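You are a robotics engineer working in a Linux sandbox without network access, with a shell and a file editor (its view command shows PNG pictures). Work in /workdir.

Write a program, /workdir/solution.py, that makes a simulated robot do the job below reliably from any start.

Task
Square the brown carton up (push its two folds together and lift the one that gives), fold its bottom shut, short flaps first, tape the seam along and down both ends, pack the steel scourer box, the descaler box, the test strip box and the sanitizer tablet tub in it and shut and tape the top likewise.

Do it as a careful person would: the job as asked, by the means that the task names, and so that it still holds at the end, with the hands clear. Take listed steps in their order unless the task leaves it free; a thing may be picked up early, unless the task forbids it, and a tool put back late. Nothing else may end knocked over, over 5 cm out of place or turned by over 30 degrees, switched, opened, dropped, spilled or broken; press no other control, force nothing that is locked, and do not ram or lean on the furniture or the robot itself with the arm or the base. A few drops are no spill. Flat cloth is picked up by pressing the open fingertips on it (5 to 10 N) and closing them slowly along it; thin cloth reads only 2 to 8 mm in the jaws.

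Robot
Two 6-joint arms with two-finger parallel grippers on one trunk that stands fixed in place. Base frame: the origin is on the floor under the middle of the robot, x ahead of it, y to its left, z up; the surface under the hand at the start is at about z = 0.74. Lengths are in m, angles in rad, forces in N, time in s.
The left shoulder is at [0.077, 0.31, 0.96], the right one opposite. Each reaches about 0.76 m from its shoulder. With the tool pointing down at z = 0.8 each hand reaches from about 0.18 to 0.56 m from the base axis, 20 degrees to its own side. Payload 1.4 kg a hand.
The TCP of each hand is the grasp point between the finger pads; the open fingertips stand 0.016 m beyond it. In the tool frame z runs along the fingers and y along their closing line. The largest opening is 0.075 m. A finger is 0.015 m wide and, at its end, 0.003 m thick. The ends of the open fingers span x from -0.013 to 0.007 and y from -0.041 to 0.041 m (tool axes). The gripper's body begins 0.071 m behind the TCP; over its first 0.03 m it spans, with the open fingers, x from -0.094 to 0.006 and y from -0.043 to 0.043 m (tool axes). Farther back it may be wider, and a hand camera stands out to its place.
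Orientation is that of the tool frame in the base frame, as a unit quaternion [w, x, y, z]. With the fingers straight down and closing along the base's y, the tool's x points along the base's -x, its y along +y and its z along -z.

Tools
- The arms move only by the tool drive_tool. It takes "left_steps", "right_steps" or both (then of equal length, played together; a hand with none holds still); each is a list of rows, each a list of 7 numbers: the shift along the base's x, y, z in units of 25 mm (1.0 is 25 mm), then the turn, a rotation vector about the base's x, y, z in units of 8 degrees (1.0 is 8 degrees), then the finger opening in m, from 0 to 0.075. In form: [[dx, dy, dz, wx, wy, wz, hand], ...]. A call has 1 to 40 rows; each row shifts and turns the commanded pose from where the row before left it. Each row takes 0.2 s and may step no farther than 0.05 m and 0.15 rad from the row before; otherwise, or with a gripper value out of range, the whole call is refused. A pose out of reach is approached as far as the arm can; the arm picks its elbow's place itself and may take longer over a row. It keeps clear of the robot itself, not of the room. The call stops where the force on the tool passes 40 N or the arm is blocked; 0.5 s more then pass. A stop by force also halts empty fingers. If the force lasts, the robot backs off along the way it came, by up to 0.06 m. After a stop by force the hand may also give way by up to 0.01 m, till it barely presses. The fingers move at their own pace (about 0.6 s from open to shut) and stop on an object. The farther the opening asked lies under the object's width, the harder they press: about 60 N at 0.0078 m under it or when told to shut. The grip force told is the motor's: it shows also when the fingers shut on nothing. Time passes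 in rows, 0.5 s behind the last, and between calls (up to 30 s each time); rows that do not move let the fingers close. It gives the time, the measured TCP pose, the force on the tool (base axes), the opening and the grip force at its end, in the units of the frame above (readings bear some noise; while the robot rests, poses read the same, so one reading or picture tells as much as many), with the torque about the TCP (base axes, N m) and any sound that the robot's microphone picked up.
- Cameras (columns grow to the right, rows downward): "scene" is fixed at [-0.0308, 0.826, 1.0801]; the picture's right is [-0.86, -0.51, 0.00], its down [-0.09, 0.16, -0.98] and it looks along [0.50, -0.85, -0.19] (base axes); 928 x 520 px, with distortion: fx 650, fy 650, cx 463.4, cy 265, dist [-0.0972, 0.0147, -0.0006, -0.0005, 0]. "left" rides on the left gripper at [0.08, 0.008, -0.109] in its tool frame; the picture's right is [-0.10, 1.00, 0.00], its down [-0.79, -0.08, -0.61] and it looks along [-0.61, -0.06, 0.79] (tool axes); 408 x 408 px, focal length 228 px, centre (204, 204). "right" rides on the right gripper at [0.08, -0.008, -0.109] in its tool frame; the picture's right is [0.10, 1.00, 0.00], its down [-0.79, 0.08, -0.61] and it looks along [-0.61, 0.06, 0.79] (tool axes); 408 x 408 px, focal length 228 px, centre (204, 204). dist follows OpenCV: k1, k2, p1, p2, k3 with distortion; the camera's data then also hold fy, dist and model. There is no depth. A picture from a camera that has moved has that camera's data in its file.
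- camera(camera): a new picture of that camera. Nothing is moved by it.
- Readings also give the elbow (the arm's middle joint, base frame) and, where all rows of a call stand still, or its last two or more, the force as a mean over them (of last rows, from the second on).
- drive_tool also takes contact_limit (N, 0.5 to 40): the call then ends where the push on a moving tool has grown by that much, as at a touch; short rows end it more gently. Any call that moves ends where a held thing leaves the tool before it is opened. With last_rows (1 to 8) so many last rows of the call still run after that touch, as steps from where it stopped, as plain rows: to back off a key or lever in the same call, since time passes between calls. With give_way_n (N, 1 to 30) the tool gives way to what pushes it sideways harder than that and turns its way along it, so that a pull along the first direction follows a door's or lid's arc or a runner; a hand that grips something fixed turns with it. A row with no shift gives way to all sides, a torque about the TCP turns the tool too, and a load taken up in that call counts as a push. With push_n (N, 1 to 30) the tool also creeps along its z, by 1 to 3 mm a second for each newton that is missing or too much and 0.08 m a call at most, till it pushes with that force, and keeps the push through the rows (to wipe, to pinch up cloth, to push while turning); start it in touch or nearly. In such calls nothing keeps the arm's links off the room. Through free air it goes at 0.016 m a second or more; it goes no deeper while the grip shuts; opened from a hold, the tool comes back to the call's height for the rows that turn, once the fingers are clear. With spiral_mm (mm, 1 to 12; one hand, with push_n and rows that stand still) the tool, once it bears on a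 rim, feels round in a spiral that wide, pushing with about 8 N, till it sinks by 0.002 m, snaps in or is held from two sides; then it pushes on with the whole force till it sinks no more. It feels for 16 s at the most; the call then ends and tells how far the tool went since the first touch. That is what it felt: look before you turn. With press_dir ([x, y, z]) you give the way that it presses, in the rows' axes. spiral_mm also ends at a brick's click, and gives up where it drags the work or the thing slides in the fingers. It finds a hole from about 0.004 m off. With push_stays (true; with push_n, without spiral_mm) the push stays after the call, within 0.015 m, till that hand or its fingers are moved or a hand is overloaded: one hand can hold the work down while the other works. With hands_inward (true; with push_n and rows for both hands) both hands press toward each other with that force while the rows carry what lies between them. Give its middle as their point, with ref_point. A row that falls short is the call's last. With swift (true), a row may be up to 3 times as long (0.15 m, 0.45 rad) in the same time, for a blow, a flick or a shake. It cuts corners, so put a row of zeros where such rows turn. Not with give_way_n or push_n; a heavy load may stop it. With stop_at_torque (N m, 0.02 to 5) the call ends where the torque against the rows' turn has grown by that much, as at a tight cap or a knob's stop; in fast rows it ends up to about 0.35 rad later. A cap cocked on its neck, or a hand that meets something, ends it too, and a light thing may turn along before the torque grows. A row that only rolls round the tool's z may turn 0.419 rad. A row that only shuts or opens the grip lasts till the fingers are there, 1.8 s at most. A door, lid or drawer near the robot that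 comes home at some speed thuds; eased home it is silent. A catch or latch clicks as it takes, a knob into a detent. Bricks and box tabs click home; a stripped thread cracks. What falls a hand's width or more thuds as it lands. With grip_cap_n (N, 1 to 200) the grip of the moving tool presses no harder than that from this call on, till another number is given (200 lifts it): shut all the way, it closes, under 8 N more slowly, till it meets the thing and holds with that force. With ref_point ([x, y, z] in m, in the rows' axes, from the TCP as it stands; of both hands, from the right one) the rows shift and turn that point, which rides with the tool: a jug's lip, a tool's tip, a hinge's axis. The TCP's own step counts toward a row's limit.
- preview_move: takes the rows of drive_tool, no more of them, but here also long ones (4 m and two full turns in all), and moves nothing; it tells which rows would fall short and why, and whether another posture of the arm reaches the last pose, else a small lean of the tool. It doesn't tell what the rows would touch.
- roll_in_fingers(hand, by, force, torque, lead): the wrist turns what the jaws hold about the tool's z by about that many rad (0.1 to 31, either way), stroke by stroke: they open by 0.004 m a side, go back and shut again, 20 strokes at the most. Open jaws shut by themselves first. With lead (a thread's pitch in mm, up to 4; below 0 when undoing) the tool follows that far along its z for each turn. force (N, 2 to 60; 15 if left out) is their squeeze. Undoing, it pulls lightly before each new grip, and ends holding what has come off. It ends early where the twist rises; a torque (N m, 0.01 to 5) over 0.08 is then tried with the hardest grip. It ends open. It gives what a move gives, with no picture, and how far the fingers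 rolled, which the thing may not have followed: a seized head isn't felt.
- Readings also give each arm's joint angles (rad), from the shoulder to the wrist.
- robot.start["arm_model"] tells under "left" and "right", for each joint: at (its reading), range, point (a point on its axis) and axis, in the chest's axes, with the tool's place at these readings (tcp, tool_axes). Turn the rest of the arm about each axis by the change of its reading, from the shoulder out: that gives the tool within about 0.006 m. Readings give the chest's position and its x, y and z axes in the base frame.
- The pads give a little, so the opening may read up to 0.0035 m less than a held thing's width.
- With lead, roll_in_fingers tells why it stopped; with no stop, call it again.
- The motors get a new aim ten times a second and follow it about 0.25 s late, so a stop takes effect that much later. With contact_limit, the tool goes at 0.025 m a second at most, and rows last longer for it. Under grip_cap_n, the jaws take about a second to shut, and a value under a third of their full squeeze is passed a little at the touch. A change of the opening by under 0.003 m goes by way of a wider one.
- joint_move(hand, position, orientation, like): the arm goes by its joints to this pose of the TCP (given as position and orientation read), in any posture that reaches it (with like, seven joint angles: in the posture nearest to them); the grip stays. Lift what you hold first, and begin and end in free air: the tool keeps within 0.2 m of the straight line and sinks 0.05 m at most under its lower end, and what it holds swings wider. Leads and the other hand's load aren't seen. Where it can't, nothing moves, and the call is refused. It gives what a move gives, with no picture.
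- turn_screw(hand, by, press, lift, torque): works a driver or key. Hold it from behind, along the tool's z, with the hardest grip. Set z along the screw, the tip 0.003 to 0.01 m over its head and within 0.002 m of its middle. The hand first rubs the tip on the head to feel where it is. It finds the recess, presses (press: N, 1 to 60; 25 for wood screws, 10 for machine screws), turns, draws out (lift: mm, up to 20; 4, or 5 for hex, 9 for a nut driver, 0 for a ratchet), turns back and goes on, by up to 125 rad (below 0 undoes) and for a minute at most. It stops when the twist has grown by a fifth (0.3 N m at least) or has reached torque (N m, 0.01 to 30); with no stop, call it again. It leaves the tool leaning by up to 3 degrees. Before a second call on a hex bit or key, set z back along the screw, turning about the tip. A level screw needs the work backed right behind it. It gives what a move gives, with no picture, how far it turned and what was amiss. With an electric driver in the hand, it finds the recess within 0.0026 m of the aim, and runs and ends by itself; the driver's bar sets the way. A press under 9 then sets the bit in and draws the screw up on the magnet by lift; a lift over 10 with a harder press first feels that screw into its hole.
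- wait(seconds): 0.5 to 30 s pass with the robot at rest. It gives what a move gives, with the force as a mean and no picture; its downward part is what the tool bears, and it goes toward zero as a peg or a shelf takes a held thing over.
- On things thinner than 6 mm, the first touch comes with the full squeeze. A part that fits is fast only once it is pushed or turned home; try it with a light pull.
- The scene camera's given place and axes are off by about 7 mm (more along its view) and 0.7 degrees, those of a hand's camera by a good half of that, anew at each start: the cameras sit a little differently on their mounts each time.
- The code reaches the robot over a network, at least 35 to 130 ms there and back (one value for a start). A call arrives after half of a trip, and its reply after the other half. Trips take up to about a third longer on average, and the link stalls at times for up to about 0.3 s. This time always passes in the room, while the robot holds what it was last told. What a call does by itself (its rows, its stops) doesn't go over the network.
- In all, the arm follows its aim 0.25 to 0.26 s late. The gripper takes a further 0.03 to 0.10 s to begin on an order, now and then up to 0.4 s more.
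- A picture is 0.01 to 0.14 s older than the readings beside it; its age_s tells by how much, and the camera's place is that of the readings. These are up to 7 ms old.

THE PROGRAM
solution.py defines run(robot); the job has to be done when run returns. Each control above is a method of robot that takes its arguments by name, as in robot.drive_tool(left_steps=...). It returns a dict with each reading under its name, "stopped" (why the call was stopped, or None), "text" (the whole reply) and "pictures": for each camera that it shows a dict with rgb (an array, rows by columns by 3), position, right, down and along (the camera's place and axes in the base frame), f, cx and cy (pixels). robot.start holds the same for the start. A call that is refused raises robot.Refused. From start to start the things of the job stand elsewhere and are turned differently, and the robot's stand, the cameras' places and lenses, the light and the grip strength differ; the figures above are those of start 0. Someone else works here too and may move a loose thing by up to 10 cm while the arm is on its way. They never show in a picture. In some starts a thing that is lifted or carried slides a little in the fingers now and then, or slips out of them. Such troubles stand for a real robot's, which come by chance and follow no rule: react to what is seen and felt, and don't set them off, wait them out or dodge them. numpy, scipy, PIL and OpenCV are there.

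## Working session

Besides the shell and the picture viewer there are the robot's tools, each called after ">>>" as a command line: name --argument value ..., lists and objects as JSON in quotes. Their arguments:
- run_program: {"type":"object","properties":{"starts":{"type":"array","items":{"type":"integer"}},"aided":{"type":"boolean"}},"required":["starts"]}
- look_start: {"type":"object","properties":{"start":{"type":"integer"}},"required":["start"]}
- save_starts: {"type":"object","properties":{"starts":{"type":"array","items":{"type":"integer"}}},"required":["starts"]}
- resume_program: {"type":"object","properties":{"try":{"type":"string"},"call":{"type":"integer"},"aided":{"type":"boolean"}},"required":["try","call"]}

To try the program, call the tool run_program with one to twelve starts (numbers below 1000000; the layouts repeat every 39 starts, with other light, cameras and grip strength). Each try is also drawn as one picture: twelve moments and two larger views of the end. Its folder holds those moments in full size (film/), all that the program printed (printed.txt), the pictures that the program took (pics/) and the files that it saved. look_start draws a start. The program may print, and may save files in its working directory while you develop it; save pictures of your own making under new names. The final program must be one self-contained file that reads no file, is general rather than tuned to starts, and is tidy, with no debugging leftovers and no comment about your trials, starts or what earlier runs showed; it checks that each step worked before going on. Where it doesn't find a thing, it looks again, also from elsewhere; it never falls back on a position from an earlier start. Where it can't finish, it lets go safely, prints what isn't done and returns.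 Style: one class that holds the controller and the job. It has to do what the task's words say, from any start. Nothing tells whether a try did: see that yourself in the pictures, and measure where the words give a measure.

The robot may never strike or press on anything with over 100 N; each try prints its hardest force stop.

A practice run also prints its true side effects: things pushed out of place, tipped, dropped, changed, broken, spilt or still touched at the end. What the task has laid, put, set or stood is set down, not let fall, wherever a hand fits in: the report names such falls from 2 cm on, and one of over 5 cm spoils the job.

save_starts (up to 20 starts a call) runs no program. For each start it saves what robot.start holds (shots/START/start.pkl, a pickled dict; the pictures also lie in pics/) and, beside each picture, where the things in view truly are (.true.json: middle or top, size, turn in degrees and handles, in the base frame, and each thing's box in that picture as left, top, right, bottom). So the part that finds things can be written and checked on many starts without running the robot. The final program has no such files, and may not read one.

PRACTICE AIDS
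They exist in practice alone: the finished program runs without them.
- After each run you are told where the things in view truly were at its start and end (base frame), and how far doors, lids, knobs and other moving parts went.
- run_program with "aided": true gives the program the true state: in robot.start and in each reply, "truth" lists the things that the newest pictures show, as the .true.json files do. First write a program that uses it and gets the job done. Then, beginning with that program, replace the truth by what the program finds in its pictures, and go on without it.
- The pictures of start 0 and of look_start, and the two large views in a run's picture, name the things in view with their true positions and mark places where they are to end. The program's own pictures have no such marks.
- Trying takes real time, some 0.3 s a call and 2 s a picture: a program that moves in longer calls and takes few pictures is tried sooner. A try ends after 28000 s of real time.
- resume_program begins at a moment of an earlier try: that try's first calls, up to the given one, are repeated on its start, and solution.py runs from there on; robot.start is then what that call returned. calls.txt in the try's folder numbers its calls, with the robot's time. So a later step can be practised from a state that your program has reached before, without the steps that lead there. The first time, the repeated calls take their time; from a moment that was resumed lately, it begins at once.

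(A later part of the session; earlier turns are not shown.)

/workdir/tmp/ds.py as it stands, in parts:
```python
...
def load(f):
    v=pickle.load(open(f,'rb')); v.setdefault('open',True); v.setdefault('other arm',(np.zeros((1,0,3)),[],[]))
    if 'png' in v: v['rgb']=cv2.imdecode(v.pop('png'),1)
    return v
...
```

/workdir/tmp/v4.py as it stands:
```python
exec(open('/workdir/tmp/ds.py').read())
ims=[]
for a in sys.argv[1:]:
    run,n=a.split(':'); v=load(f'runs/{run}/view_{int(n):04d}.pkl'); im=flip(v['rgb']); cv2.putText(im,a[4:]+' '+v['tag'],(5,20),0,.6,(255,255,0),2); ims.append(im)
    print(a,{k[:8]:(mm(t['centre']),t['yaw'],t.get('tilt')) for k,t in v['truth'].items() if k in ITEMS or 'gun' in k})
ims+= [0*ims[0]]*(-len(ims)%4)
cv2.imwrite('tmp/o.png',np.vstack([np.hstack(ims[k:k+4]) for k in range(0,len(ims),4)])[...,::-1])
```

```bash
cd /workdir; sed -n 110,521p src/a_head.py
```

```text
    """The orientation with this z axis whose x axis is nearest to the given one."""
    z = unit(z)
    x = unit(x - z * (z @ x))
    return np.c_[x, np.cross(z, x), z]


def other(hand):
    return 'left' if hand == 'right' else 'right'


def arm_base(hand):
    return np.array([0.06, 0.3 * SIDE[hand], 0.96])


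def forward(hand, joints):
    """TCP position, tool orientation and the shoulder, elbow and two wrist points, for one or many sets of joint angles."""
    a = joints.T
    swung = rz(a[0])
    upper, fore, last = (swung @ ry(angle) for angle in (a[1], a[1] + a[2] - np.pi / 2, a[1] + a[2] + a[3] - np.pi / 2))
    shoulder = arm_base(hand) + 0.02 * swung[..., 0]
    elbow = shoulder + 0.264 * upper[..., 2]
    pitch = elbow + fore @ [0.245, 0, 0.06]
    wrist = pitch + 0.074 * last[..., 0]
    R = last @ rz(a[4]) @ rx(a[5]) @ FLANGE
    return wrist + R @ WRIST_TO_TCP, R, (shoulder, elbow, pitch, wrist, fore[..., 2], last[..., 2])


def inverse(hand, p, R):
    """Joint angles for one or many TCP poses. If a pose is too far away, the elbow bends backward."""
    x, y, z = (p - R @ WRIST_TO_TCP - arm_base(hand)).T
    yaw = np.arctan2(y, x)
    M = np.moveaxis(rz(-yaw) @ R @ FLANGE.T, (-2, -1), (0, 1))
    pitch = np.arctan2(-M[2, 0], M[0, 0])
    pitch += 2 * np.pi * (pitch < -np.pi / 2)
    r, z = np.hypot(x, y) - 0.02 - 0.074 * np.cos(pitch), z + 0.074 * np.sin(pitch)
    upper, fore = 0.264, np.hypot(0.245, 0.06)
    c = (r * r + z * z - upper ** 2 - fore ** 2) / (2 * upper * fore)
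    bend = np.arccos(np.clip(c, -1, 1)) - 3 * np.maximum(c - 1, 0)
    shoulder = np.arctan2(r, z) - np.arctan2(fore * np.sin(bend), upper + fore * np.cos(bend))
    elbow = bend + np.arctan2(0.06, 0.245)
    return np.array([yaw, shoulder, elbow, pitch - shoulder - elbow + np.pi / 2,
                     np.arcsin(np.clip(M[1, 0], -1, 1)), np.arctan2(-M[1, 2], M[1, 1])]).T


def jacobian(hand, a, at):
    """Velocity and turn rate of the tool point `at` for each joint."""
    p, R, (shoulder, elbow, pitch, wrist, _, swing) = forward(hand, a)
    side = rz(a[0])[:, 1]
    axes = np.array([UP, side, side, side, swing, R[:, 2]])
    pivots = np.array([arm_base(hand), shoulder, elbow, pitch, wrist, wrist])
    return np.c_[np.cross(axes, p + R @ at - pivots), axes].T


def friction(a):
    """How far each joint lags behind its command. The shoulder's friction grows with its load."""
    reach = 0.264 * np.sin(a[1]) + 0.252 * np.sin(a[1] + a[2] - 0.24)
    return LAG + [0, rad(2.6) * abs(reach), 0, 0, 0, 0]


def arm_balls(hand, joints, openings, held):
    """Balls that cover an arm in each of several postures: their centres, their radii and the gap that each should keep."""
    p, R, (shoulder, elbow, pitch, wrist, fore, swing) = forward(hand, joints)
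    tool = np.r_[TOOL_BALLS, held]
    spread = np.r_[np.repeat([0.5, -0.5], len(FINGER_BALLS)), np.zeros(len(HAND_BALLS) + len(held))]
    centres = p[:, None] + (tool[:, :3] + np.outer(openings, spread)[..., None] * [0, 1, 0]) @ R.transpose(0, 2, 1)
    links = [shoulder + f * (elbow - shoulder) for f in (0.5, 0.75, 1)] + [wrist + 0.04 * swing]
    links += [pitch + f * (elbow + 0.06 * fore - pitch) for f in np.linspace(0, 1, 6)]
    keep = np.r_[np.clip(-0.25 * TOOL_BALLS[:, 2] - 0.002, -0.005, 0.015), np.full(len(held), -0.012), np.full(len(links), 0.02)]
    return np.concatenate([centres, np.stack(links, 1)], 1), np.r_[tool[:, 3], np.full(len(links), 0.04)], keep


def distances(points, others):
    """From each point to each of the others, in each of several postures."""
    squares = (points ** 2).sum(-1)[..., None] + (others ** 2).sum(-1)[..., None, :] - 2 * points @ others.swapaxes(-1, -2)
    return np.sqrt(np.abs(squares))


def gaps(points, slabs):
    """The distance of each point from the nearest block. With a leading axis, each set of points has its own blocks."""
    edges = slabs[..., [4, 2, 1], :] - slabs[..., :1, :]
    size = np.linalg.norm(edges, axis=-1, keepdims=True)
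    axes = edges / size
    middle = axes @ (slabs[..., 0, :] + slabs[..., 7, :])[..., None] / 2
    along = axes.reshape(*axes.shape[:-3], -1, 3) @ points.swapaxes(-1, -2)
    beyond = np.abs(along.reshape(*along.shape[:-2], -1, 3, along.shape[-1]) - middle) - size / 2
    return (np.sqrt((np.maximum(beyond, 0) ** 2).sum(-2)) + np.minimum(beyond.max(-2), 0)).min(-2)


def block(centre, size, axes=np.eye(3)):
    edges = (axes * size).T
    return slab(centre - edges.sum(0) / 2, *edges)


def slab(corner, a, b, c):
    """The eight corners of the block that three edges span."""
    return corner + CORNERS @ np.array([a, b, c])


def drum(centre, radius, height):
    return np.array([centre + radius * heading(a) + z * UP for a in np.arange(16) * np.pi / 8 for z in (-height / 2, height / 2)])


def carton_slabs(corner, bottom, top):
    """Walls and flaps about the carton's middle: x along the long walls, z from bottom to top.

    `corner` is the angle between the walls, `bottom` and `top` how far the four flaps are folded in.
    """
    long, short = np.array([LENGTH, 0, 0]), WIDTH * heading(-corner)
    start, slabs = -(long + short) / 2, []
    for k, side in enumerate((long, short, -long, -short)):
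        along = unit(side)
        out = np.array([-along[1], along[0], 0])
        half = HEIGHT / 2 - k % 2 * 0.004
        slabs.append(slab(start - half * UP, side, 2 * half * UP, BOARD * out))
        for end, fold in ((-UP, bottom[k]), (UP, top[k])):
            way, face = np.cos(fold) * end - np.sin(fold) * out, np.cos(fold) * out + np.sin(fold) * end
            hinge = start + half * end + BOARD / 2 * out + 0.003 * along
            slabs.append(slab(hinge - BOARD / 2 * face, side - 0.006 * along, FLAP * way, BOARD * face))
        start = start + side
    return np.array(slabs)


def carton_model(x, y, yaw, roll, corner, bottom, top):
    """The carton on the table. `yaw` points along the long walls to the right, `roll` turns it about that line."""
    slabs = carton_slabs(corner, bottom, top) @ (rz(yaw) @ rx(roll)).T
    return slabs + [x, y, TABLE - slabs[..., 2].min()]


def upper_end(state):
    return 'top' if np.cos(state['roll']) > 0 else 'bottom'


def flat_carton(x, y, yaw):
    return carton_model(x, y, yaw, -np.pi / 2, rad(2), np.zeros(4), np.zeros(4))


def pairs(long, short):
    """Fold angles of the four flaps of one end, from degrees."""
    return rad([long, short, long, short])


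def gun_slabs(x, y, yaw):
    parts = (((-0.088, -0.02, 0), (0.13, 0.022, 0.028)), (ROLL, (0.11, 0.11, 0.054)), ((0.12, -0.04, 0), (0.07, 0.05, 0.056)))
    return np.array([block(np.array(centre), size) for centre, size in parts]) @ rz(yaw).T + [x, y, TABLE + GUN_HEIGHT]


def gun_reds(x, y, yaw):
    """The red parts of the tape gun: the hub of its roll, and its handle."""
    parts = drum(ROLL + 0.0245 * UP, 0.0375, 0.001), block(np.array([-0.0875, -0.02, 0]), (0.127, 0.021, 0.027))
    return [part @ rz(yaw).T + [x, y, TABLE + GUN_HEIGHT] for part in parts]


def item_pieces(size, x, y, yaw):
    """The coloured part of an item: a whole box, or the lid of the round tub."""
    if size[0] == size[1]:
        return [drum(np.array([x, y, TABLE + size[2] - 0.0065]), size[0] / 2 - 0.0005, 0.011)]
    return [block(np.array([x, y, TABLE + size[2] / 2]), size, rz(yaw))]


def leaflet(x, y, yaw):
    """The leaning sheet, from the middle of its foot."""
    axes = rz(yaw) @ rx(rad(64))
    return [block([x, y, TABLE] + 0.148 * axes[:, 1], (0.425, 0.296, 0.003), axes)]


def pointing(way, dip, swing=0, roll=0):
    """A tool along this level direction, dipped, swung about the vertical and rolled, all in degrees."""
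    return rz(np.arctan2(way[1], way[0]) + rad(swing)) @ ry(rad(dip)) @ FLANGE @ rz(rad(roll))


def blend(ends, f):
    """Values between the first and the second half of `ends`."""
    first, last = np.reshape(ends, (2, -1))
    return first + f * (last - first)


PLATFORM = block([-0.04, 0, 0.7], [0.404, 0.88, 0.32])[None]
MAST = np.array([(-0.04, 0, z) for z in np.arange(0.88, 1.3, 0.04)])

# How the right hand holds the gun: the point on the handle and the tool's orientation, in the gun's axes.
TO_CARRY = np.array([-0.07, -0.019, -0.005]), ry(rad(-25)) @ DOWN
TO_TAPE = np.array([-0.052, -0.019, -0.005]), ry(rad(-20)) @ DOWN @ rz(np.pi)


def project(view, points, eye=None):
    position, axes = eye or view['eye']
    q = (points - position) @ axes
    return q[..., :2] / np.maximum(q[..., 2:], 0.01) * view['f'] + [view['cx'], view['cy']]


def on_plane(view, pixels, height):
    """Where the rays through these pixels meet a level plane."""
    position, axes = view['eye']
    rays = np.concatenate([(pixels - [view['cx'], view['cy']]) / view['f'], np.ones_like(pixels[..., :1])], -1) @ axes.T
    return position + rays * (height - position[2]) / np.minimum(rays[..., 2:], -1e-6)


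def in_sight(view, points):
    """The pixels of these points, and whether the picture shows them."""
    pixels = project(view, points)
    return pixels, sample(view['hidden'], pixels, order=0, mode='constant', cval=1) == 0


def sample(image, pixels, **options):
    return map_coordinates(image, np.moveaxis(pixels[..., ::-1], -1, 0), **{'order': 1, 'mode': 'nearest', **options})


def tint(view, colour):
    """How much each pixel has of one of the COLOURS: 0 for grey and other hues, 1 for the full colour."""
    if colour not in view:
        hue, saturation, strictness = COLOURS[colour]
        chroma = view['chroma'] * np.exp(-1j * rad(hue)) / saturation
        tiles = 2 * np.maximum(tint(view, 'floor') - 0.35, 0) if colour == 'card' else 0
        share = np.clip(chroma.real - strictness * np.abs(chroma.imag) - tiles, 0, 1.2)
        view[colour] = np.maximum(share, 0.8 * binary_fill_holes(share > 0.5) * (colour in ITEMS))
    return view[colour]


def outline(view, pieces, eye=None, step=5):
    """Points on the silhouette of these convex pieces, as (corner, corner, fraction), with their normals and pixels."""
    height, width = view['rgb'].shape[:2]
    covered = np.zeros((2 * height, 2 * width), np.uint8)
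    points = np.concatenate(pieces)
    corners, first, places = np.clip(project(view, points, eye), -3000, 3000), 0, []
    for piece in pieces:
        hull = first + cv2.convexHull(corners[first:first + len(piece)].astype(np.float32), returnPoints=False)[:, 0]
        cv2.fillConvexPoly(covered, np.int32(np.round(corners[hull] * 32)), 1, 8, 4)
        ring = np.r_[hull, hull[0]]
        arc = np.r_[0, np.cumsum(np.linalg.norm(np.diff(corners[ring], axis=0), axis=1))]
        at = np.interp(np.arange(step / 2, arc[-1], step), arc, np.arange(len(ring)))
        places.append(np.c_[ring[at.astype(int)], ring[at.astype(int) + 1], at % 1])
        first += len(piece)
    places = np.concatenate(places)
    edges = corners[places[:, 1].astype(int)] - corners[places[:, 0].astype(int)]
    normals = edges[:, ::-1] * [1, -1] / np.linalg.norm(edges, axis=1, keepdims=True)
    pixels = project(view, on_edges(pieces, places), eye)
    keep = ((pixels > 3) & (pixels < [width - 4, height - 4])).all(1)
    for off in (0.8, 2.5):
        keep &= sample(covered, 2 * (pixels + off * normals), order=0) == 0
    return places[keep], normals[keep], pixels[keep]


def on_edges(pieces, places):
    a, b = np.concatenate(pieces)[places[:, :2].astype(int).T]
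    return a + places[:, 2:] * (b - a)


def find_edges(view, colour, pixels, normals, reach):
    """How far along each normal the colour ends, and whether it does."""
    steps = np.arange(-reach - 2, reach + 2.1, 0.5)
    line = pixels[:, None] + normals[:, None] * steps[:, None]
    value, blind = sample(tint(view, colour), line), sample(view['hidden'], line, order=0, mode='constant', cval=1)
    drop, steps = value[:, :-6] - value[:, 6:], steps[3:-3]
    drop[(blind[:, :-6] | blind[:, 6:] > 0) | (value[:, 6:] > 0.45)] = 0
    best = np.argmax(drop * np.exp(-0.5 * (steps / reach / 1.5) ** 2), 1)
    strength = drop[np.arange(len(best)), best]
    weight = np.clip(drop - strength[:, None] / 2, 0, None) * (np.abs(steps - steps[best][:, None]) <= 2.5)
    return (weight * steps).sum(1) / (weight.sum(1) + 1e-9), (strength > 0.4) & (np.abs(steps[best]) < reach)


def contrast(views, colour, pieces, shifts, grid):
    """How well the silhouette parts this colour from others, at each of these shifts, which lie `grid` apart."""
    score = np.zeros(len(shifts))
    for view in views:
        band = max(2, round(0.6 * grid * view['f'] / np.linalg.norm(view['eye'][0] - pieces[0][0])))
        if (colour, band) not in view:
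            blurred = cv2.GaussianBlur(tint(view, colour), (0, 0), band / 2)
            view[colour, band] = np.pad((np.minimum(blurred, 0.8) - 0.4) * (1 - view['hidden']), 1)
        image = view[colour, band]
        places, normals, _ = outline(view, pieces, step=2 * band)
        pixels = project(view, on_edges(pieces, places) + shifts[:, None]) + 1.5
        for off, weight in ((-2.5, 0.5), (-1, 1), (1, -1)):
            x, y = np.clip(pixels + off * band * normals, 0, len(image) - 1).astype(int).T
            score += weight * band * image[y, x].sum(0)
    return score


def overreach(views, colour, pieces):
    """How many pixels of other colours the silhouette covers."""
    count = 0
    for view in views:
        covered = np.zeros_like(view['hidden'])
        for piece in pieces:
            cv2.fillConvexPoly(covered, cv2.convexHull(np.int32(np.clip(project(view, piece), -3000, 3000) * 16)), 1, 8, 4)
        count += np.maximum(1 - tint(view, colour) / 0.4, 0)[covered > view['hidden']].sum()
    return count


def search(views, colour, shape, middle, extent, grid, yaws):
    """The best contrast that the shape has on a grid round `middle`, and its x, y and yaw there."""
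    steps = np.arange(-extent, extent + 1e-6, grid)
    shifts = np.array([(x, y, 0) for x in steps for y in steps])
    scores = np.array([contrast(views, colour, shape(*middle[:2], yaw), shifts, grid) for yaw in yaws])
    k, i = np.unravel_index(scores.argmax(), scores.shape)
    return scores.max(), np.r_[middle[:2] + shifts[i, :2], yaws[k]]


def fit_outline(views, colour, scene, guess, leeway, reaches):
    """Fit the parameters from which `scene` makes pieces and camera poses, so that the silhouettes lie on the colour's edges.

    Gives the parameters, their covariance, and how many of the silhouettes' points are in view and how many of them on an edge.
    """
    x, spread = np.asarray(guess, float), np.diag(np.square(leeway))
    for reach in reaches:
        pieces, eyes = scene(x)
        marks, in_view = [], 0
        for view, eye in zip(views, eyes):
            places, normals, pixels = outline(view, pieces, eye, 4)
            offsets, found = find_edges(view, colour, pixels, normals, reach)
            marks.append((places[found], normals[found], (pixels + normals * offsets[:, None])[found]))
            in_view += np.sum(sample(view['hidden'], pixels, order=0) == 0)

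        def misfit(x):
            pieces, eyes = scene(x)
            return np.concatenate([((project(view, on_edges(pieces, places), eye) - seen) * normals).sum(1)
                                   for view, eye, (places, normals, seen) in zip(views, eyes, marks)] + [(x - guess) / leeway])

        def loss(squares):
            scale = np.r_[np.full(len(squares) - len(x), max(0.7, reach / 4) ** 2), np.full(len(x), 1e6)]
            return np.array([scale * np.log1p(squares / scale), 1 / (1 + squares / scale), 0 * squares])

        fit = least_squares(misfit, x, x_scale=leeway, loss=loss, max_nfev=6)
        x, spread = fit.x, np.linalg.inv(fit.jac.T @ fit.jac)
    return x, spread, in_view, np.sum(np.abs(fit.fun[:-len(x)]) < 1.5)


def fit_shape(views, colour, shape, guess, leeway, reaches=(8, 4, 3), sway=0):
    """The shape's parameters that fit these views, how many points of its silhouette lie on an edge, and their share of those in view.

    With `sway`, each camera may be a little off its place.
    """
    n, shape = len(guess), functools.cache(shape)
    slack = np.tile(np.repeat([0.002, 0.005], 3), len(views) * sway)

    def scene(x):
        eyes = [view['eye'] for view in views]
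        return shape(*x[:n]), [(p + off[:3], turn(off[3:]) @ R) for (p, R), off in zip(eyes, x[n:].reshape(-1, 6))] or eyes

    x, _, in_view, matched = fit_outline(views, colour, scene, np.r_[guess, 0 * slack], np.r_[leeway, slack], reaches)
    return x[:n], matched, matched / max(in_view, 1)


def search_carton(views, state):
    """The carton's state with the pose on the table that suits these views best."""
    pose = np.array([state['x'], state['y'], state['yaw']])
    for extent, grid, swing in ((0.12, 0.015, 35), (0.03, 0.0075, 14)):
        _, pose = search(views, 'card', lambda x, y, yaw: carton_model(**dict(state, x=x, y=y, yaw=yaw)),
                         pose, extent, grid, pose[2] + rad(np.arange(-swing, swing + 1, 7)))
    return dict(state, x=pose[0], y=pose[1], yaw=pose[2])


def fit_carton(views, state, reaches, sway=0):
    """The carton's state fitted to these views, how well it suits them, and the share of its outline that they show.

    Until its bottom's short flaps are folded in, its corners give.
    """
    end, give = upper_end(state), 0.03 if state['bottom'][1::2].min() > rad(45) else 0.25

    def changed(x, y, yaw, corner, *folds):
        return {**state, 'x': x, 'y': y, 'yaw': yaw, 'corner': corner, end: np.array(folds)}

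    x, matched, share = fit_shape(views, 'card', lambda *x: carton_model(**changed(*x)), [*map(state.get, ('x', 'y', 'yaw', 'corner')), *state[end]],
                                  [0.02, 0.02, 0.2, give, *[0.03] * 4], reaches, sway)
    return changed(*x), 15 * matched * share - overreach(views, 'card', carton_model(**changed(*x))), share * (matched > 50)


def patches(view, name):
    """The places of the patches that have an item's colour and about its size, and how large a pixel is there."""
    length, width, height = ITEMS[name]
    _, _, stats, centroids = cv2.connectedComponentsWithStats(np.uint8(tint(view, name) > 0.5) * (1 - view['hidden']))
    for area, p in zip(stats[1:, 4], on_plane(view, centroids[1:], TABLE + 0.7 * height)):
        pixel = np.linalg.norm(p - view['eye'][0]) / view['f']
        if 0.25 < area * pixel ** 2 / (length * width) < 4 and pixel < 0.003 and 0.1 < p[0] < 0.9:
            yield p, pixel


def shows_tape(views, points, across):
    """Whether these points of the carton are taped: tape is about twice as strongly coloured as the card beside it."""
    taped = np.zeros(len(points), bool)
    for view in views:
        strength = cv2.GaussianBlur(np.abs(view['chroma']), (0, 0), 1.5)
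        on, beside = (sum(sample(strength, project(view, points + side * across)) for side in (off, -off)) for off in (0.011, 0.055))
        taped |= (on > 1.4 * beside) & in_sight(view, points)[1]
    return taped


def find_fingertips(view):
    """Pixels of the two open fingertips, or None where they do not stand out from what is behind them."""
    mirror = -SIDE[view['hand']]
    grey, found = view['rgb'].max(2).astype(np.float32)[:, ::mirror], []
    for shape, best in zip(TIP_OUTLINES, ((141, 171), (265, 181))):
        along = np.linspace(0, len(shape) - 1, 400)
        line = np.c_[[np.interp(along, range(len(shape)), c) for c in shape.T]].T
        arc = np.r_[0, np.cumsum(np.linalg.norm(np.diff(line, axis=0), axis=1))]
        line = line[np.searchsorted(arc, np.arange(0.5, arc[-1]))]
        normals = np.gradient(line, axis=0) @ [[0, -1], [1, 0]]
        normals /= np.linalg.norm(normals, axis=1, keepdims=True)
        for reach, step in ((22, 1), (1.2, 0.1)):
            tries = np.stack(np.meshgrid(*[np.arange(-reach, reach + 0.01, step)] * 2), -1).reshape(-1, 1, 2) + best
            outer, inner = sample(grey, tries + line + normals), sample(grey, tries + line - normals)
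            contrast = ((outer - inner) / (outer + inner + 20)).mean(1)
            best = tries[contrast.argmax(), 0]
        if contrast.max() < 0.2:
            return None
        found.append(best if mirror > 0 else [len(grey[0]) - 1 - best[0], best[1]])
    return np.array(found)


class Failed(Exception):
    """A step of the job did not work."""
```

```bash
cd /workdir; awk '/ 224 carton/,0' runs/070_start16/log.txt | cut -c1-200 | head -20; python3 tmp/v4.py 070_start16:267 070_start16:269 070_start16:271 070_start16:273; ls runs/070_start16/film | head -20; grep -i "gun" runs/070_start16/*.txt | grep -v "^runs/070_start16/log" | head
```

```text
   224 carton True 0 0.88 1.0s at [420, -225] [-74, -180, 88] [88, 90, 89, 90] moved [0, -1] 0
   224    true: err [3, 1] [-1, 0] z -1 {'back b': 90, 'front b': 90, 'left b': 98, 'left wall': 88, 'right b': 91}
   224 tape ###########
   226 gun False take_gun
   228 gun False take_gun
   228 gun False take_gun
   230 gun False take_gun
   230 gun False take_gun
   232 gun False take_gun
   232 gun False take_gun
   232 FAILED tape_end the tape gun cannot be found [('tape_end', 1511), ('ready_gun', 1436), ('take_gun', 1392), ('find_gun', 971)]
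   239 carton True 0 0.88 1.0s at [419, -227] [-74, -180, 88] [88, 90, 90, 90] moved [-1, -1] 0
   239    true: err [2, 0] [-1, 0] z -1 {'back b': 90, 'front b': 90, 'left b': 98, 'left wall': 88, 'right b': 91}
   239 tape ###########
   241 gun False take_gun
   243 gun False take_gun
   243 gun False take_gun
   245 gun False take_gun
   245 gun False take_gun
   247 gun False take_gun
070_start16:267 {'steel sc': ([249, -62, 762], 64.0, 0), 'descaler': ([629, 106, 758], 1.0, 0), 'test str': ([274, 116, 753], 153.0, 0), 'red tape': ([588, -594, 769], 91.0, 0)}
070_start16:269 {'steel sc': ([249, -62, 762], 64.0, 0), 'descaler': ([629, 106, 758], 1.0, 0), 'test str': ([274, 116, 753], 153.0, 0), 'red tape': ([588, -594, 769], 91.0, 0)}
070_start16:271 {'steel sc': ([249, -62, 762], 64.0, 0), 'descaler': ([629, 106, 758], 1.0, 0), 'test str': ([274, 116, 753], 153.0, 0), 'red tape': ([588, -594, 769], 91.0, 0)}
070_start16:273 {'steel sc': ([249, -62, 762], 64.0, 0), 'descaler': ([629, 106, 758], 1.0, 0), 'test str': ([274, 116, 753], 153.0, 0)}
00_0s.png
01_38s.png
02_62s.png
03_98s.png
04_128s.png
05_181s.png
06_223s.png
07_299s.png
08_366s.png
09_470s.png
10_524s.png
11_583s.png
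runs/070_start16/printed.txt:232 tape_end Trouble: the tape gun cannot be found.
runs/070_start16/printed.txt:247 tape_end Trouble: the tape gun cannot be found.
runs/070_start16/printed.txt:262 put_gun Trouble: the tape gun cannot be found.
runs/070_start16/printed.txt:273 put_gun Trouble: the tape gun cannot be found.
runs/070_start16/printed.txt:284 put_gun Trouble: the tape gun cannot be found.
```

View /workdir/tmp/o.png

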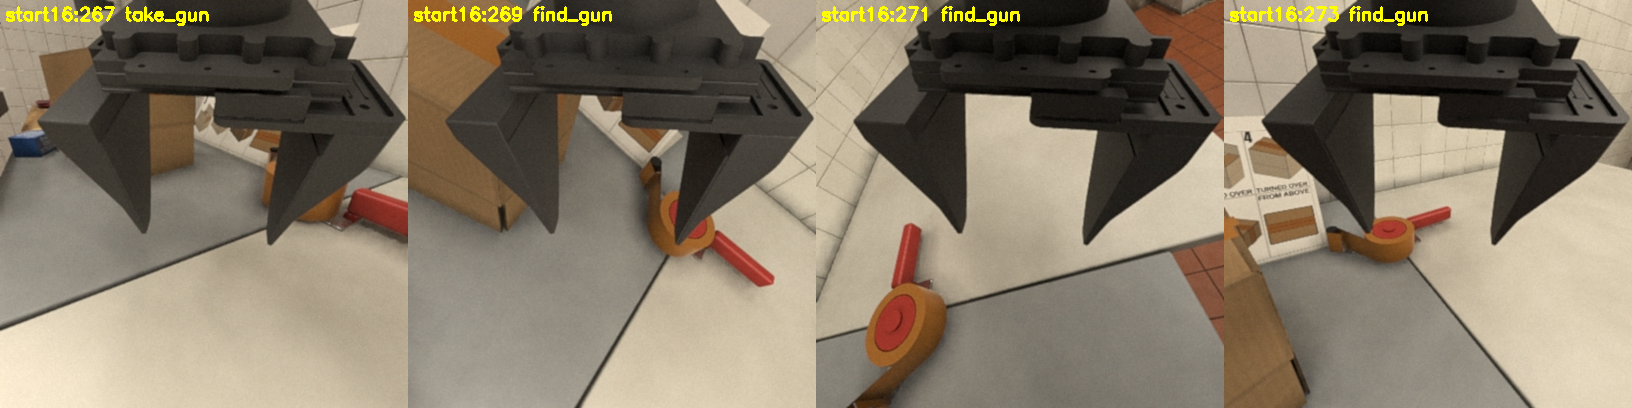

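```bash
cd /workdir; grep -n -A8 "left the tool" runs/066_start8/log.txt | cut -c1-190 | head -24; grep -l "left the tool" runs/0*/log.txt; echo; grep -n -B7 -A3 "tape is missing" runs/070_start32/log.txt | cut -c1-150 | head -50; grep -n -B3 -A4 "out of reach" runs/070_start5/log.txt | cut -c1-330 | head -20
```

```text
84:  >> 183 stopped in row 3 (right hand): the held thing left the tool; the commanded pose is now the measured one
85:   185 FAILED tape_seam a move was stopped (stopped in row 3 (right hand): the held thing left the tool; the commanded pose is now the measured one) [('tape_seam', 1386), ('travel', 733),
86-   193 carton True 236 0.67 0.2s at [482, -157] [-69, -180, 89] [95, 90, 92, 90] moved [0, 3] 0
87-   193    true: err [4, 5] [1, 1] z -1 {'back b': 90, 'front b': 90, 'left b': 100, 'left wall': 88, 'right b': 96}
88-   195 gun False take_gun
89-   195 gun False take_gun
90-   197 gun False take_gun
91-   197 gun False take_gun
92-   199 gun False take_gun
93-   199 gun False take_gun
runs/066_start8/log.txt
runs/070_start16/log.txt

199-   420 tape_seam [-80, 2, 13] e [0, 8, -9] l [8, 2, -7] w 0.0219 rips 1
200-   421 tape_seam [-35, 2, 13] e [-2, 10, -10] l [8, 2, -7] w 0.0219 rips 1
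201-   422 tape_seam [18, 2, 13] e [-4, 11, -10] l [8, 2, -8] w 0.0219 rips 0
202-   424 tape_seam [-80, 2, 70] e [-7, -2, 2] l [8, 2, -7] w 0.0219 rips 0
203-   429 carton True 0 0.82 0.7s at [406, -189] [-70, -360, 89] [92, 90, 91, 90] moved [1, 0] 0
204-   429    true: err [-2, 4] [0, 0] z -1 {'back top': 90, 'front top': 90, 'left top': 90, 'left wall': 89, 'right top': 90}
205-   429 tape ####.......
206:   429 FAILED tape_seam tape is missing on the seam [('tape_seam', 1506)]
207-   435 carton True 0 0.84 0.7s at [406, -191] [-70, -360, 89] [92, 90, 91, 90] moved [0, -2] 0
208-   435    true: err [-2, 2] [0, 0] z -1 {'back top': 90, 'front top': 90, 'left top': 90, 'left wall': 89, 'right top': 90}
209-   435 tape ####.......
210-   438 tape_seam [-80, 14, 13] e [4, 8, -9] l [0, 1, 0] w 0.0219 rips 0
211-   439 tape_seam [-35, 14, 13] e [2, 7, -10] l [0, 1, 0] w 0.0219 rips 0
212-   440 tape_seam [18, 14, 13] e [-1, 9, -9] l [0, 1, 0] w 0.0219 rips 0
213-   442 tape_seam [-80, 14, 70] e [-5, -6, 4] l [0, 1, 0] w 0.0219 rips 0
214-   445 carton True 0 0.82 0.7s at [405, -191] [-70, -360, 89] [92, 90, 91, 90] moved [0, 0] 0
215-   445    true: err [-3, 2] [0, 0] z -1 {'back top': 90, 'front top': 90, 'left top': 90, 'left wall': 89, 'right top': 90}
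216-   445 tape ####.......
217:   445 FAILED tape_seam tape is missing on the seam [('tape_seam', 1506)]
218-   451 carton True 0 0.82 0.7s at [406, -189] [-70, -360, 89] [93, 90, 91, 90] moved [1, 1] 0
219-   451    true: err [-2, 4] [0, 0] z -1 {'back top': 90, 'front top': 90, 'left top': 90, 'left wall': 89, 'right top': 90}
220-   451 tape ####.......
7-CK 1 27 t=67
8-== 1 laying the tape gun ready
9-   29 gun True take_gun [490, -398] -1 moved [3, -2] err [-2, -4] -1 tilt 0
10:  >> 39  right hand out of reach, approached as far as the arm can: row 1 (row 1: the arm can't take that pose from this posture; short by 0.0 m and 0.052 rad)
11:   41 FAILED stand_gun a move was stopped (out of reach) [('stand_gun', 1429), ('put_gun', 1419), ('move', 1922), ('move', 594), ('play', 649)]
12-   47 gun True take_gun [394, -576] 42 moved [-5, -2] err [-14, -7] 0 tilt 0
13-CK 2 58 t=112
14-== 2 squaring the carton up
15-   58 plan plan_squaring -0.00065 -0.0343 0.0178 13.7 -31 4.82 25.7 -39.3 -7.4e-18 5 -0.334 7.72 | 0.02 0.8s 
```

```bash
cd /workdir; cat tmp/ds.py; ls runs/066_start8 | grep view | tail -3; python3 - <<'E'
import pickle,glob
for r in ('066_start8',):
  for f in sorted(glob.glob(f'runs/{r}/view_*.pkl'))[-14:]:
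    d=pickle.load(open(f,'rb')); t=d['truth'].get('red tape gun')
    print(f[-8:-4],d['tag'],t and {k:t[k] for k in ('centre','yaw','tilt') if k in t})
E
```

```text
exec(open('/workdir/tmp/hd.py').read())
sys.path.insert(0,'/workdir/tmp'); from vm import sheet
def load(f):
    v=pickle.load(open(f,'rb')); v.setdefault('open',True); v.setdefault('other arm',(np.zeros((1,0,3)),[],[]))
    if 'png' in v: v['rgb']=cv2.imdecode(v.pop('png'),1)
    return v
def views(run): return [load(f) for f in sorted(glob.glob(f'/workdir/runs/{run}/view_*.pkl'))]
def job(s,cls=CartonJob):
    class R: start=pickle.load(open(f'/workdir/shots/{s}/start.pkl','rb'))
    return cls(R)
def ckjob(run,k,cls=CartonJob):
    j=cls(R0); j.__dict__.update(pickle.load(open(f'/workdir/runs/{run}/ck_{k}.pkl','rb'))[1]); return j
def runviews(run,k=1):
    j=ckjob(run,k); return j,[j.placed(v) for v in views(run)]
S56=[0,5,10,13,14,22,25,29,32,37]
def truth(V):
    T={}
    for v in V: T.update(v['truth'])
    return T
ERR=pickle.load(open('/workdir/tmp/err2.pkl','rb'))
def calibrated(s,run='056',cls=CartonJob):
    j=job(s,cls); j.errors=ERR[s]; V=[j.placed(v) for v in views(f'{run}_start{s}')]; return j,V,truth(V)
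def ortho(v,z,x0,x1,y0,y1,res,im=None):
    X,Y=np.meshgrid(np.arange(x1,x0,-res),np.arange(y1,y0,-res),indexing='ij'); uv=project(v,np.dstack([X,Y,0*X+z])).astype(np.float32)
    return cv2.remap((v['rgb']*(1-v['hidden'][...,None]) if im is None else im),uv[...,0],uv[...,1],cv2.INTER_LINEAR)
def draw(v,pieces,sc=3,im=None,col=(0,255,0)):
    im=cv2.resize(v['rgb'],None,fx=sc,fy=sc,interpolation=cv2.INTER_CUBIC) if im is None else im
    for p in outline(v,pieces,step=2)[2]: cv2.circle(im,tuple(((p+.5)*sc-.5).round().astype(int).tolist()),1 if sc>1 else 0,col,-1)
    return im
def flip(im): return np.ascontiguousarray(im[::-1,::-1])
def crop(v,im,p,r=90,sc=3):
    x,y=np.clip(project(v,p),r,408-r).astype(int); return np.ascontiguousarray(im[(y-r)*sc:(y+r)*sc,(x-r)*sc:(x+r)*sc][::-1,::-1])
def fit(V,c,shape,g,lee,re=(8,4,3,2)): return fit_outline(V,c,lambda x:(shape(*x),[v['eye'] for v in V]),g,lee,re)
def untwist(s,V):
    """move the views into the true frame (takes out the common shift)"""
    t=A(*L[s]['m'][:2],rad(L[s]['yaw'])); f=fit(V[:5]+V[6:11],'card',flat_carton,t,[.01,.01,.03])[0]; R=rz(t[2]-f[2])
    for v in V: p,a=v['eye']; v['eye']=R@(p-A(*f[:2],0))+A(*t[:2],0),R@a
view_0212.pkl
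view_0217.pkl
view_0218.pkl
0176 find_carton None
0179 take_gun {'centre': [0.384, -0.596, 0.769], 'yaw': 38.0, 'tilt': 0}
0191 find_carton None
0192 find_carton None
0195 find_gun None
0197 find_gun None
0199 find_gun None
0204 find_carton None
0205 find_carton None
0208 find_gun None
0210 find_gun None
0212 find_gun None
0217 find_carton None
0218 find_carton None
```

```bash
cd /workdir; for s in 13 25; do awk '/== 7/,/== 8/' runs/070_start$s/log.txt | grep -E "plan_carry|down|inside|FAILED|carton True" | cut -c1-210 | tail -n 17; echo; done; grep -h "leant" runs/070_start*/*.txt | cut -c1-300 | head
```

```text
   299 plan plan_carry 40.7 -0.124 6.84e-19 -1.74e-17 -2.48 -11.9 -2.12 | 0.39 0.1s 
   308 down [-1, 0, 0] 0.0384
   314 carton True 0 0.89 0.3s at [407, -193] [-68, -360, 87] [-2, 0, 0, 0] moved [7, -1] 3
   316 inside: unpacked ['sani'] stee [-1, 44] 30 0 desc [-62, -42] 25 0 test [71, -48] 20 0
   317 plan plan_carry 54 -0.0547 -0.659 -0.0159 0.00769 -8.77e-08 | 0.15 0.1s 
   317 plan plan_carry 4.86 0.0647 2.52e-17 -1.65e-18 1.79 -12.1 1.91 | 0.68 0.2s r things [6, 41] 0.7; r joints [2, 3] 0.0
   317 plan plan_carry 54 -0.0547 -0.659 -0.0159 0.00769 8.77e-08 | 0.15 0.1s 
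   317 plan plan_carry 4.86 0.0647 2.52e-17 -1.65e-18 1.79 -12.1 1.91 | 0.68 0.2s r things [6, 41] 0.7; r joints [2, 3] 0.0
   317 plan plan_carry 54.2 0.129 -1.08 -0.181 -0.552 -12 | 0.20 0.2s 
   317 plan plan_carry 4.86 0.0647 2.52e-17 -1.65e-18 1.79 -12.1 1.91 | 0.68 0.2s r things [6, 41] 0.7; r joints [2, 3] 0.0
   317 plan plan_carry 54 -0.0547 -0.659 -0.0159 0.00769 0 | 0.15 0.2s 
   317 plan plan_carry 4.86 0.0647 2.52e-17 -1.65e-18 1.79 -12.1 1.91 | 0.68 0.2s r things [6, 41] 0.7; r joints [2, 3] 0.0
   330 down [-4, 2, -5] 0.0482
   333 plan plan_carry 4.86 0.0647 2.52e-17 -1.65e-18 1.79 -12.1 1.91 | 0.68 0.2s r things [6, 41] 0.7; r joints [2, 3] 0.0
   345 down [22, 4, 17] 0.0482
   351 carton True 0 0.91 0.4s at [407, -191] [-68, -360, 87] [-2, 0, 1, -1] moved [1, 1] 0
   353 inside: unpacked [] stee [-1, 53] 30 0 desc [-61, -42] 25 0 test [72, -48] 20 0 sani [12, -15] 28 5

   440 inside: unpacked ['sani'] stee [0, 46] 30 0 desc [-61, -48] 25 0 test [76, -44] 20 0
   446 plan plan_carry 4.88 0.0658 -3.09e-17 6.88e-18 0.406 -12.1 1.9 | 0.69 0.2s r things [6, 41] 0.7; r joints [2, 3] 0.0
   458 down [11, 2, 22] 0.0484
   464 down [-2, -2, 0] 0.0484
   466 FAILED pack_next the item does not come down in its place [('pack_next', 1671), ('carry_item', 1628), ('set_down', 1646)]
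   474 carton True 0 0.96 0.3s at [413, -189] [-70, -360, 90] [-1, 1, -1, -1] moved [0, 0] 0
   476 inside: unpacked ['sani'] stee [0, 46] 30 0 desc [-61, -48] 25 0 test [77, -44] 20 0
   482 plan plan_carry 4.88 0.0657 -5.33e-18 -1.31e-19 0.414 -12.1 1.9 | 0.69 0.2s r things [6, 41] 0.7; r joints [2, 3] 0.0
   492 down [17, 4, 19] 0.0482
   498 down [1, -2, -1] 0.0482
   500 FAILED pack_next the item does not come down in its place [('pack_next', 1671), ('carry_item', 1628), ('set_down', 1646)]
   508 carton True 0 0.95 0.3s at [424, -189] [-67, -360, 91] [-1, 1, -1, -1] moved [11, 0] 4
   510 inside: unpacked ['sani'] stee [-1, 46] 30 0 desc [-69, -52] 25 0 test [76, -44] 20 0
   516 plan plan_carry 4.84 0.064 3.47e-17 -2.99e-18 0.918 -12.1 1.91 | 0.68 0.2s r things [6, 41] 0.7; r joints [2, 3] 0.0
   526 down [23, 7, 15] 0.0482
   532 carton True 0 0.95 0.3s at [424, -187] [-66, -360, 91] [-1, 1, -1, -1] moved [0, 1] 0
   534 inside: unpacked [] stee [-1, 53] 30 0 desc [-68, -52] 25 0 test [77, -46] 20 0 sani [9, -20] 26 0

  >> 345  the right forearm leant on something, up to 9 N
  >> 346  the right forearm leant on something, up to 9 N
  >> 347  the right forearm leant on something, up to 9 N
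  >> 422  the right forearm leant on something, up to 5 N
  >> 423  the right forearm leant on something, up to 5 N
  >> 458  the right forearm leant on something, up to 5 N
  >> 459  the right forearm leant on something, up to 5 N
  >> 492  the right forearm leant on something, up to 7 N
  >> 493  the right forearm leant on something, up to 7 N
  >> 526  the right forearm leant on something, up to 7 N
```

```bash
cd /workdir; for s in 0 5 8 13 19 25 32 37; do echo "-- $s"; awk '/== 7/,/== 8/' runs/070_start$s/log.txt | grep -E "carry_item \[|carry_item$|robot's body|plan travel" | grep -v FAILED | cut -c1-150; done; awk '/== 7/,/== 8/' runs/070_start25/log.txt | head -16 | cut -c1-200; cat runs/070_start3/log.txt | cut -c1-160 | head
```

```text
-- 0
-- 5
   315 item steel sc True carry_item [349, 249] 99  moved [-1, -2] err [-1, -4] -1
   330 item steel sc True carry_item [325, 26] 146  moved [-5, 6] err [-4, 3] -1
   353 item descaler True carry_item [561, 267] 30  moved [-4, -1] err [1, 1] 0
   367 item descaler True carry_item [351, 21] 9  moved [21, 1] err [-4, 4] -1
   369 item descaler True carry_item [396, 8] 12  moved [45, -13] err [1, 1] -1
   371 item descaler True carry_item [398, 6] 12  moved [2, -2] err [3, -1] -1
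   392 item test str True carry_item [444, 231] 80  moved [-2, 1] err [1, 3] 0
   413 item sanitize True carry_item [750, 144] 0  moved [-6, -4] err [2, -4] 9
   427 item sanitize True carry_item [347, 3] 0  moved [-3, 3] err [-3, -1] 30
-- 8
   245 item steel sc True carry_item [262, 35] 104  moved [-2, -2] err [-2, 3] 1
   266 item descaler True carry_item [455, 38] 50  moved [-3, 1] err [1, 4] 0
   287 item test str True carry_item [318, 124] 159  moved [-4, 0] err [-3, 5] 0
   309 item sanitize True carry_item [557, 30] 0  moved [-3, -1] err [0, 3] -33
   324 item sanitize True carry_item [291, 42] 0  moved [1, -18] err [-5, 9] -14
-- 13
   261 item steel sc True carry_item [343, 132] 96  moved [-6, -2] err [-5, 4] 1
   282 item descaler True carry_item [532, 32] 109  moved [-12, 5] err [-5, 6] 1
   301 item test str True carry_item [354, 29] 151  moved [-3, -2] err [-2, 3] -1
   320 item sanitize True carry_item [716, 76] 0  moved [3, -5] err [4, 1] 89
   335 item sanitize True carry_item [280, 60] 0  moved [-10, 0] err [-7, -1] -40
-- 19
   256 item steel sc True carry_item [316, 124] 11  moved [1, -3] err [1, -2] 0
   278 item descaler True carry_item [445, 158] 128  moved [2, -4] err [1, -1] 0
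   293 item descaler True carry_item [288, 70] 112  moved [-2, 10] err [2, 4] 2
   314 item test str True carry_item [547, 151] 81  moved [2, -5] err [1, -3] 0
   334 item sanitize True carry_item [647, 137] 0  moved [-1, -1] err [0, 2] -1
   349 item sanitize True carry_item [288, 60] 0  moved [-2, 0] err [1, -1] 32
-- 25
   258 item steel sc True carry_item [272, 216] 101  moved [-6, 2] err [-3, 8] -1
  >> 259  right hand out of reach, approached as far as the arm can: row 5 (row 5: the arm would meet the robot's body; short by 0.005 m and 0.0 rad)
   279 item steel sc True carry_item [272, 217] 102  moved [-6, 1] err [-3, 9] 0
  >> 280  right hand out of reach, approached as far as the arm can: row 6 (row 6: the arm would meet the robot's body; short by 0.011 m and 0.0 rad)
   300 item steel sc True carry_item [272, 216] 101  moved [-6, 2] err [-3, 8] -1
  >> 301  right hand out of reach, approached as far as the arm can: row 6 (row 6: the arm would meet the robot's body; short by 0.007 m and 0.0 rad)
   321 item steel sc True carry_item [272, 216] 101  moved [-5, 1] err [-3, 8] -1
   342 item descaler True carry_item [641, 212] 97  moved [1, -6] err [2, 1] -1
   357 item descaler True carry_item [280, 72] 109  moved [-10, 12] err [-5, 9] 1
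   378 item test str True carry_item [366, 246] 123  moved [-4, -1] err [-3, 9] -1
   399 item sanitize True carry_item [504, 199] 0  moved [0, -1] err [0, 8] 13
   412 item sanitize True carry_item [286, 62] 0  moved [-4, 2] err [-2, 3] 36
   448 item sanitize True carry_item [286, 60] 0  moved [-3, -2] err [-3, 5] 35
   484 item sanitize True carry_item [284, 56] 0  moved [-2, -3] err [-3, 4] 34
   518 item sanitize True carry_item [285, 53] 0  moved [-2, -3] err [-2, 4] 35
-- 32
   277 item steel sc True carry_item [235, 51] 94  moved [-3, -3] err [-6, 7] 0
   297 item descaler True carry_item [487, 47] 160  moved [-2, -3] err [0, 5] 0
   318 item test str True carry_item [353, 94] 68  moved [-3, 0] err [-4, 9] 1
   340 item sanitize True carry_item [632, 41] 0  moved [2, -4] err [0, 4] -88
   354 item sanitize True carry_item [288, 60] 0  moved [-2, 0] err [-5, 6] -43
-- 37
   266 item steel sc True carry_item [337, 198] 69  moved [-1, -2] err [2, 0] -1
   280 item steel sc True carry_item [291, 62] 144  moved [1, 2] err [4, -1] -1
   302 item descaler True carry_item [488, 211] 92  moved [-1, -6] err [4, -4] -2
   315 item descaler True carry_item [291, 70] 112  moved [1, 10] err [4, 3] 0
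   334 item test str True carry_item [420, 213] 86  moved [0, 0] err [5, 3] 0
   354 item sanitize True carry_item [579, 108] 0  moved [-1, -1] err [3, 0] 61
   368 item sanitize True carry_item [287, 61] 0  moved [-3, 1] err [3, -2] 89
== 7 packing it
   253 item descaler True find_items [639, 219] 98  moved [3, -1] err [0, 8] 0
   253 item test str True find_items [370, 247] 123  moved [2, 8] err [1, 10] -1
   253 item sanitize True find_items [504, 200] 0  moved [2, 10] err [0, 9] 13
   255 item steel sc True find_items [277, 215] 100  moved [2, -2] err [2, 7] -2
   256 plan plan_carry 23.2 0.5 2 -8 3.46 14 8 | 0.59 0.5s 
   258 item steel sc True carry_item [272, 216] 101  moved [-6, 2] err [-3, 8] -1
  >> 259  right hand out of reach, approached as far as the arm can: row 5 (row 5: the arm would meet the robot's body; short by 0.005 m and 0.0 rad)
   261 FAILED pack_next a move was stopped (out of reach) [('pack_next', 1671), ('carry_item', 1616), ('move', 1922), ('move', 594), ('play', 649)]
   269 carton True 0 0.95 0.3s at [397, -199] [-74, -360, 90] [1, 1, 1, -1] moved [-1, -2] 0
   269    true: err [2, 1] [-1, 0] z -1 {'front b': 90, 'left b': 93, 'left wall': 90, 'right b': 90}
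   271 inside: unpacked ['stee', 'desc', 'test', 'sani']
   276 item steel sc True find_items [277, 215] 100  moved [6, -1] err [2, 7] -2
   277 plan plan_carry 23.4 0.5 2.22 -8 3.38 14 8 | 0.60 0.2s r joints [0, 6] 0.6; r things [5, 37] 0.5
   279 item steel sc True carry_item [272, 217] 102  moved [-6, 1] err [-3, 9] 0
  >> 280  right hand out of reach, approached as far as the arm can: row 6 (row 6: the arm would meet the robot's body; short by 0.011 m and 0.0 rad)
== 0 finding the things
   22 gun True survey [349, -539] -3 moved [-43, -19] err [0, 1] -3 tilt 0
   22 item descaler True find_items [373, 12] -8  err [3, 0] -1
   22 item sanitize True find_items [526, 100] 0  err [1, -5] 16
   28 item test str True find_items [314, 133] 129  err [4, 8] 0
   31 FAILED survey the steel scourer box cannot be found [('survey', 935), ('find_items', 1009)]
   56 gun True survey [348, -536] 1 moved [-44, -17] err [-1, 4] 1 tilt 0
   56 item descaler True find_items [372, 12] -7  moved [-1, 0] err [2, 0] 0
   58 item sanitize True find_items [527, 109] 0  moved [0, 8] err [2, 4] 16
   60 item test str True find_items [314, 131] 127  moved [0, -2] err [4, 6] -2
```

```bash
cd /workdir; ls runs/070_start3 | grep view | tr '\n' ' '; python3 tmp/v4.py 070_start3:27 070_start3:30 070_start3:32 070_start3:34 2>&1 | cut -c1-250
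```

```text
view_0003.pkl view_0005.pkl view_0007.pkl view_0009.pkl view_0011.pkl view_0014.pkl view_0016.pkl view_0018.pkl view_0020.pkl view_0022.pkl view_0024.pkl view_0026.pkl view_0028.pkl view_0031.pkl view_0037.pkl view_0039.pkl view_0041.pkl view_0043.pkl view_0045.pkl view_0048.pkl view_0050.pkl view_0052.pkl view_0054.pkl view_0056.pkl view_0058.pkl view_0060.pkl view_0062.pkl view_0065.pkl view_0071.pkl view_0073.pkl view_0075.pkl view_0077.pkl view_0079.pkl view_0082.pkl view_0084.pkl view_0086.pkl view_0088.pkl view_0090.pkl view_0092.pkl view_0094.pkl view_0096.pkl view_0099.pkl Traceback (most recent call last):
  File "/workdir/tmp/v4.py", line 4, in <module>
    run,n=a.split(':'); v=load(f'runs/{run}/view_{int(n):04d}.pkl'); im=flip(v['rgb']); cv2.putText(im,a[4:]+' '+v['tag'],(5,20),0,.6,(255,255,0),2); ims.append(im)
                          ~~~~^^^^^^^^^^^^^^^^^^^^^^^^^^^^^^^^^^^^^
  File "<string>", line 4, in load
FileNotFoundError: [Errno 2] No such file or directory: 'runs/070_start3/view_0027.pkl'
```

```bash
cd /workdir; python3 tmp/v4.py 070_start3:24 070_start3:26 070_start3:28 070_start3:31 2>&1 | cut -c1-250
```

```text
070_start3:24 {'steel sc': ([192, 40, 762], 178.0, 0), 'descaler': ([370, 12, 758], 173.0, 0), 'test str': ([310, 125, 753], -51.0, 0), 'sanitize': ([525, 105, 762], -16.0, 0), 'red tape': ([349, -540, 769], 0.0, 0)}
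070_start3:26 {'steel sc': ([192, 40, 762], 178.0, 0), 'descaler': ([370, 12, 758], 173.0, 0), 'test str': ([310, 125, 753], -51.0, 0), 'sanitize': ([525, 105, 762], -16.0, 0), 'red tape': ([349, -540, 769], 0.0, 0)}
070_start3:28 {'steel sc': ([192, 40, 762], 178.0, 0), 'descaler': ([370, 12, 758], 173.0, 0), 'test str': ([310, 125, 753], -51.0, 0), 'sanitize': ([525, 105, 762], -16.0, 0), 'red tape': ([349, -540, 769], 0.0, 0)}
070_start3:31 {'steel sc': ([192, 40, 762], 178.0, 0), 'descaler': ([370, 12, 758], 173.0, 0), 'test str': ([310, 125, 753], -51.0, 0), 'sanitize': ([525, 105, 762], -16.0, 0), 'red tape': ([349, -540, 769], 0.0, 0)}
```

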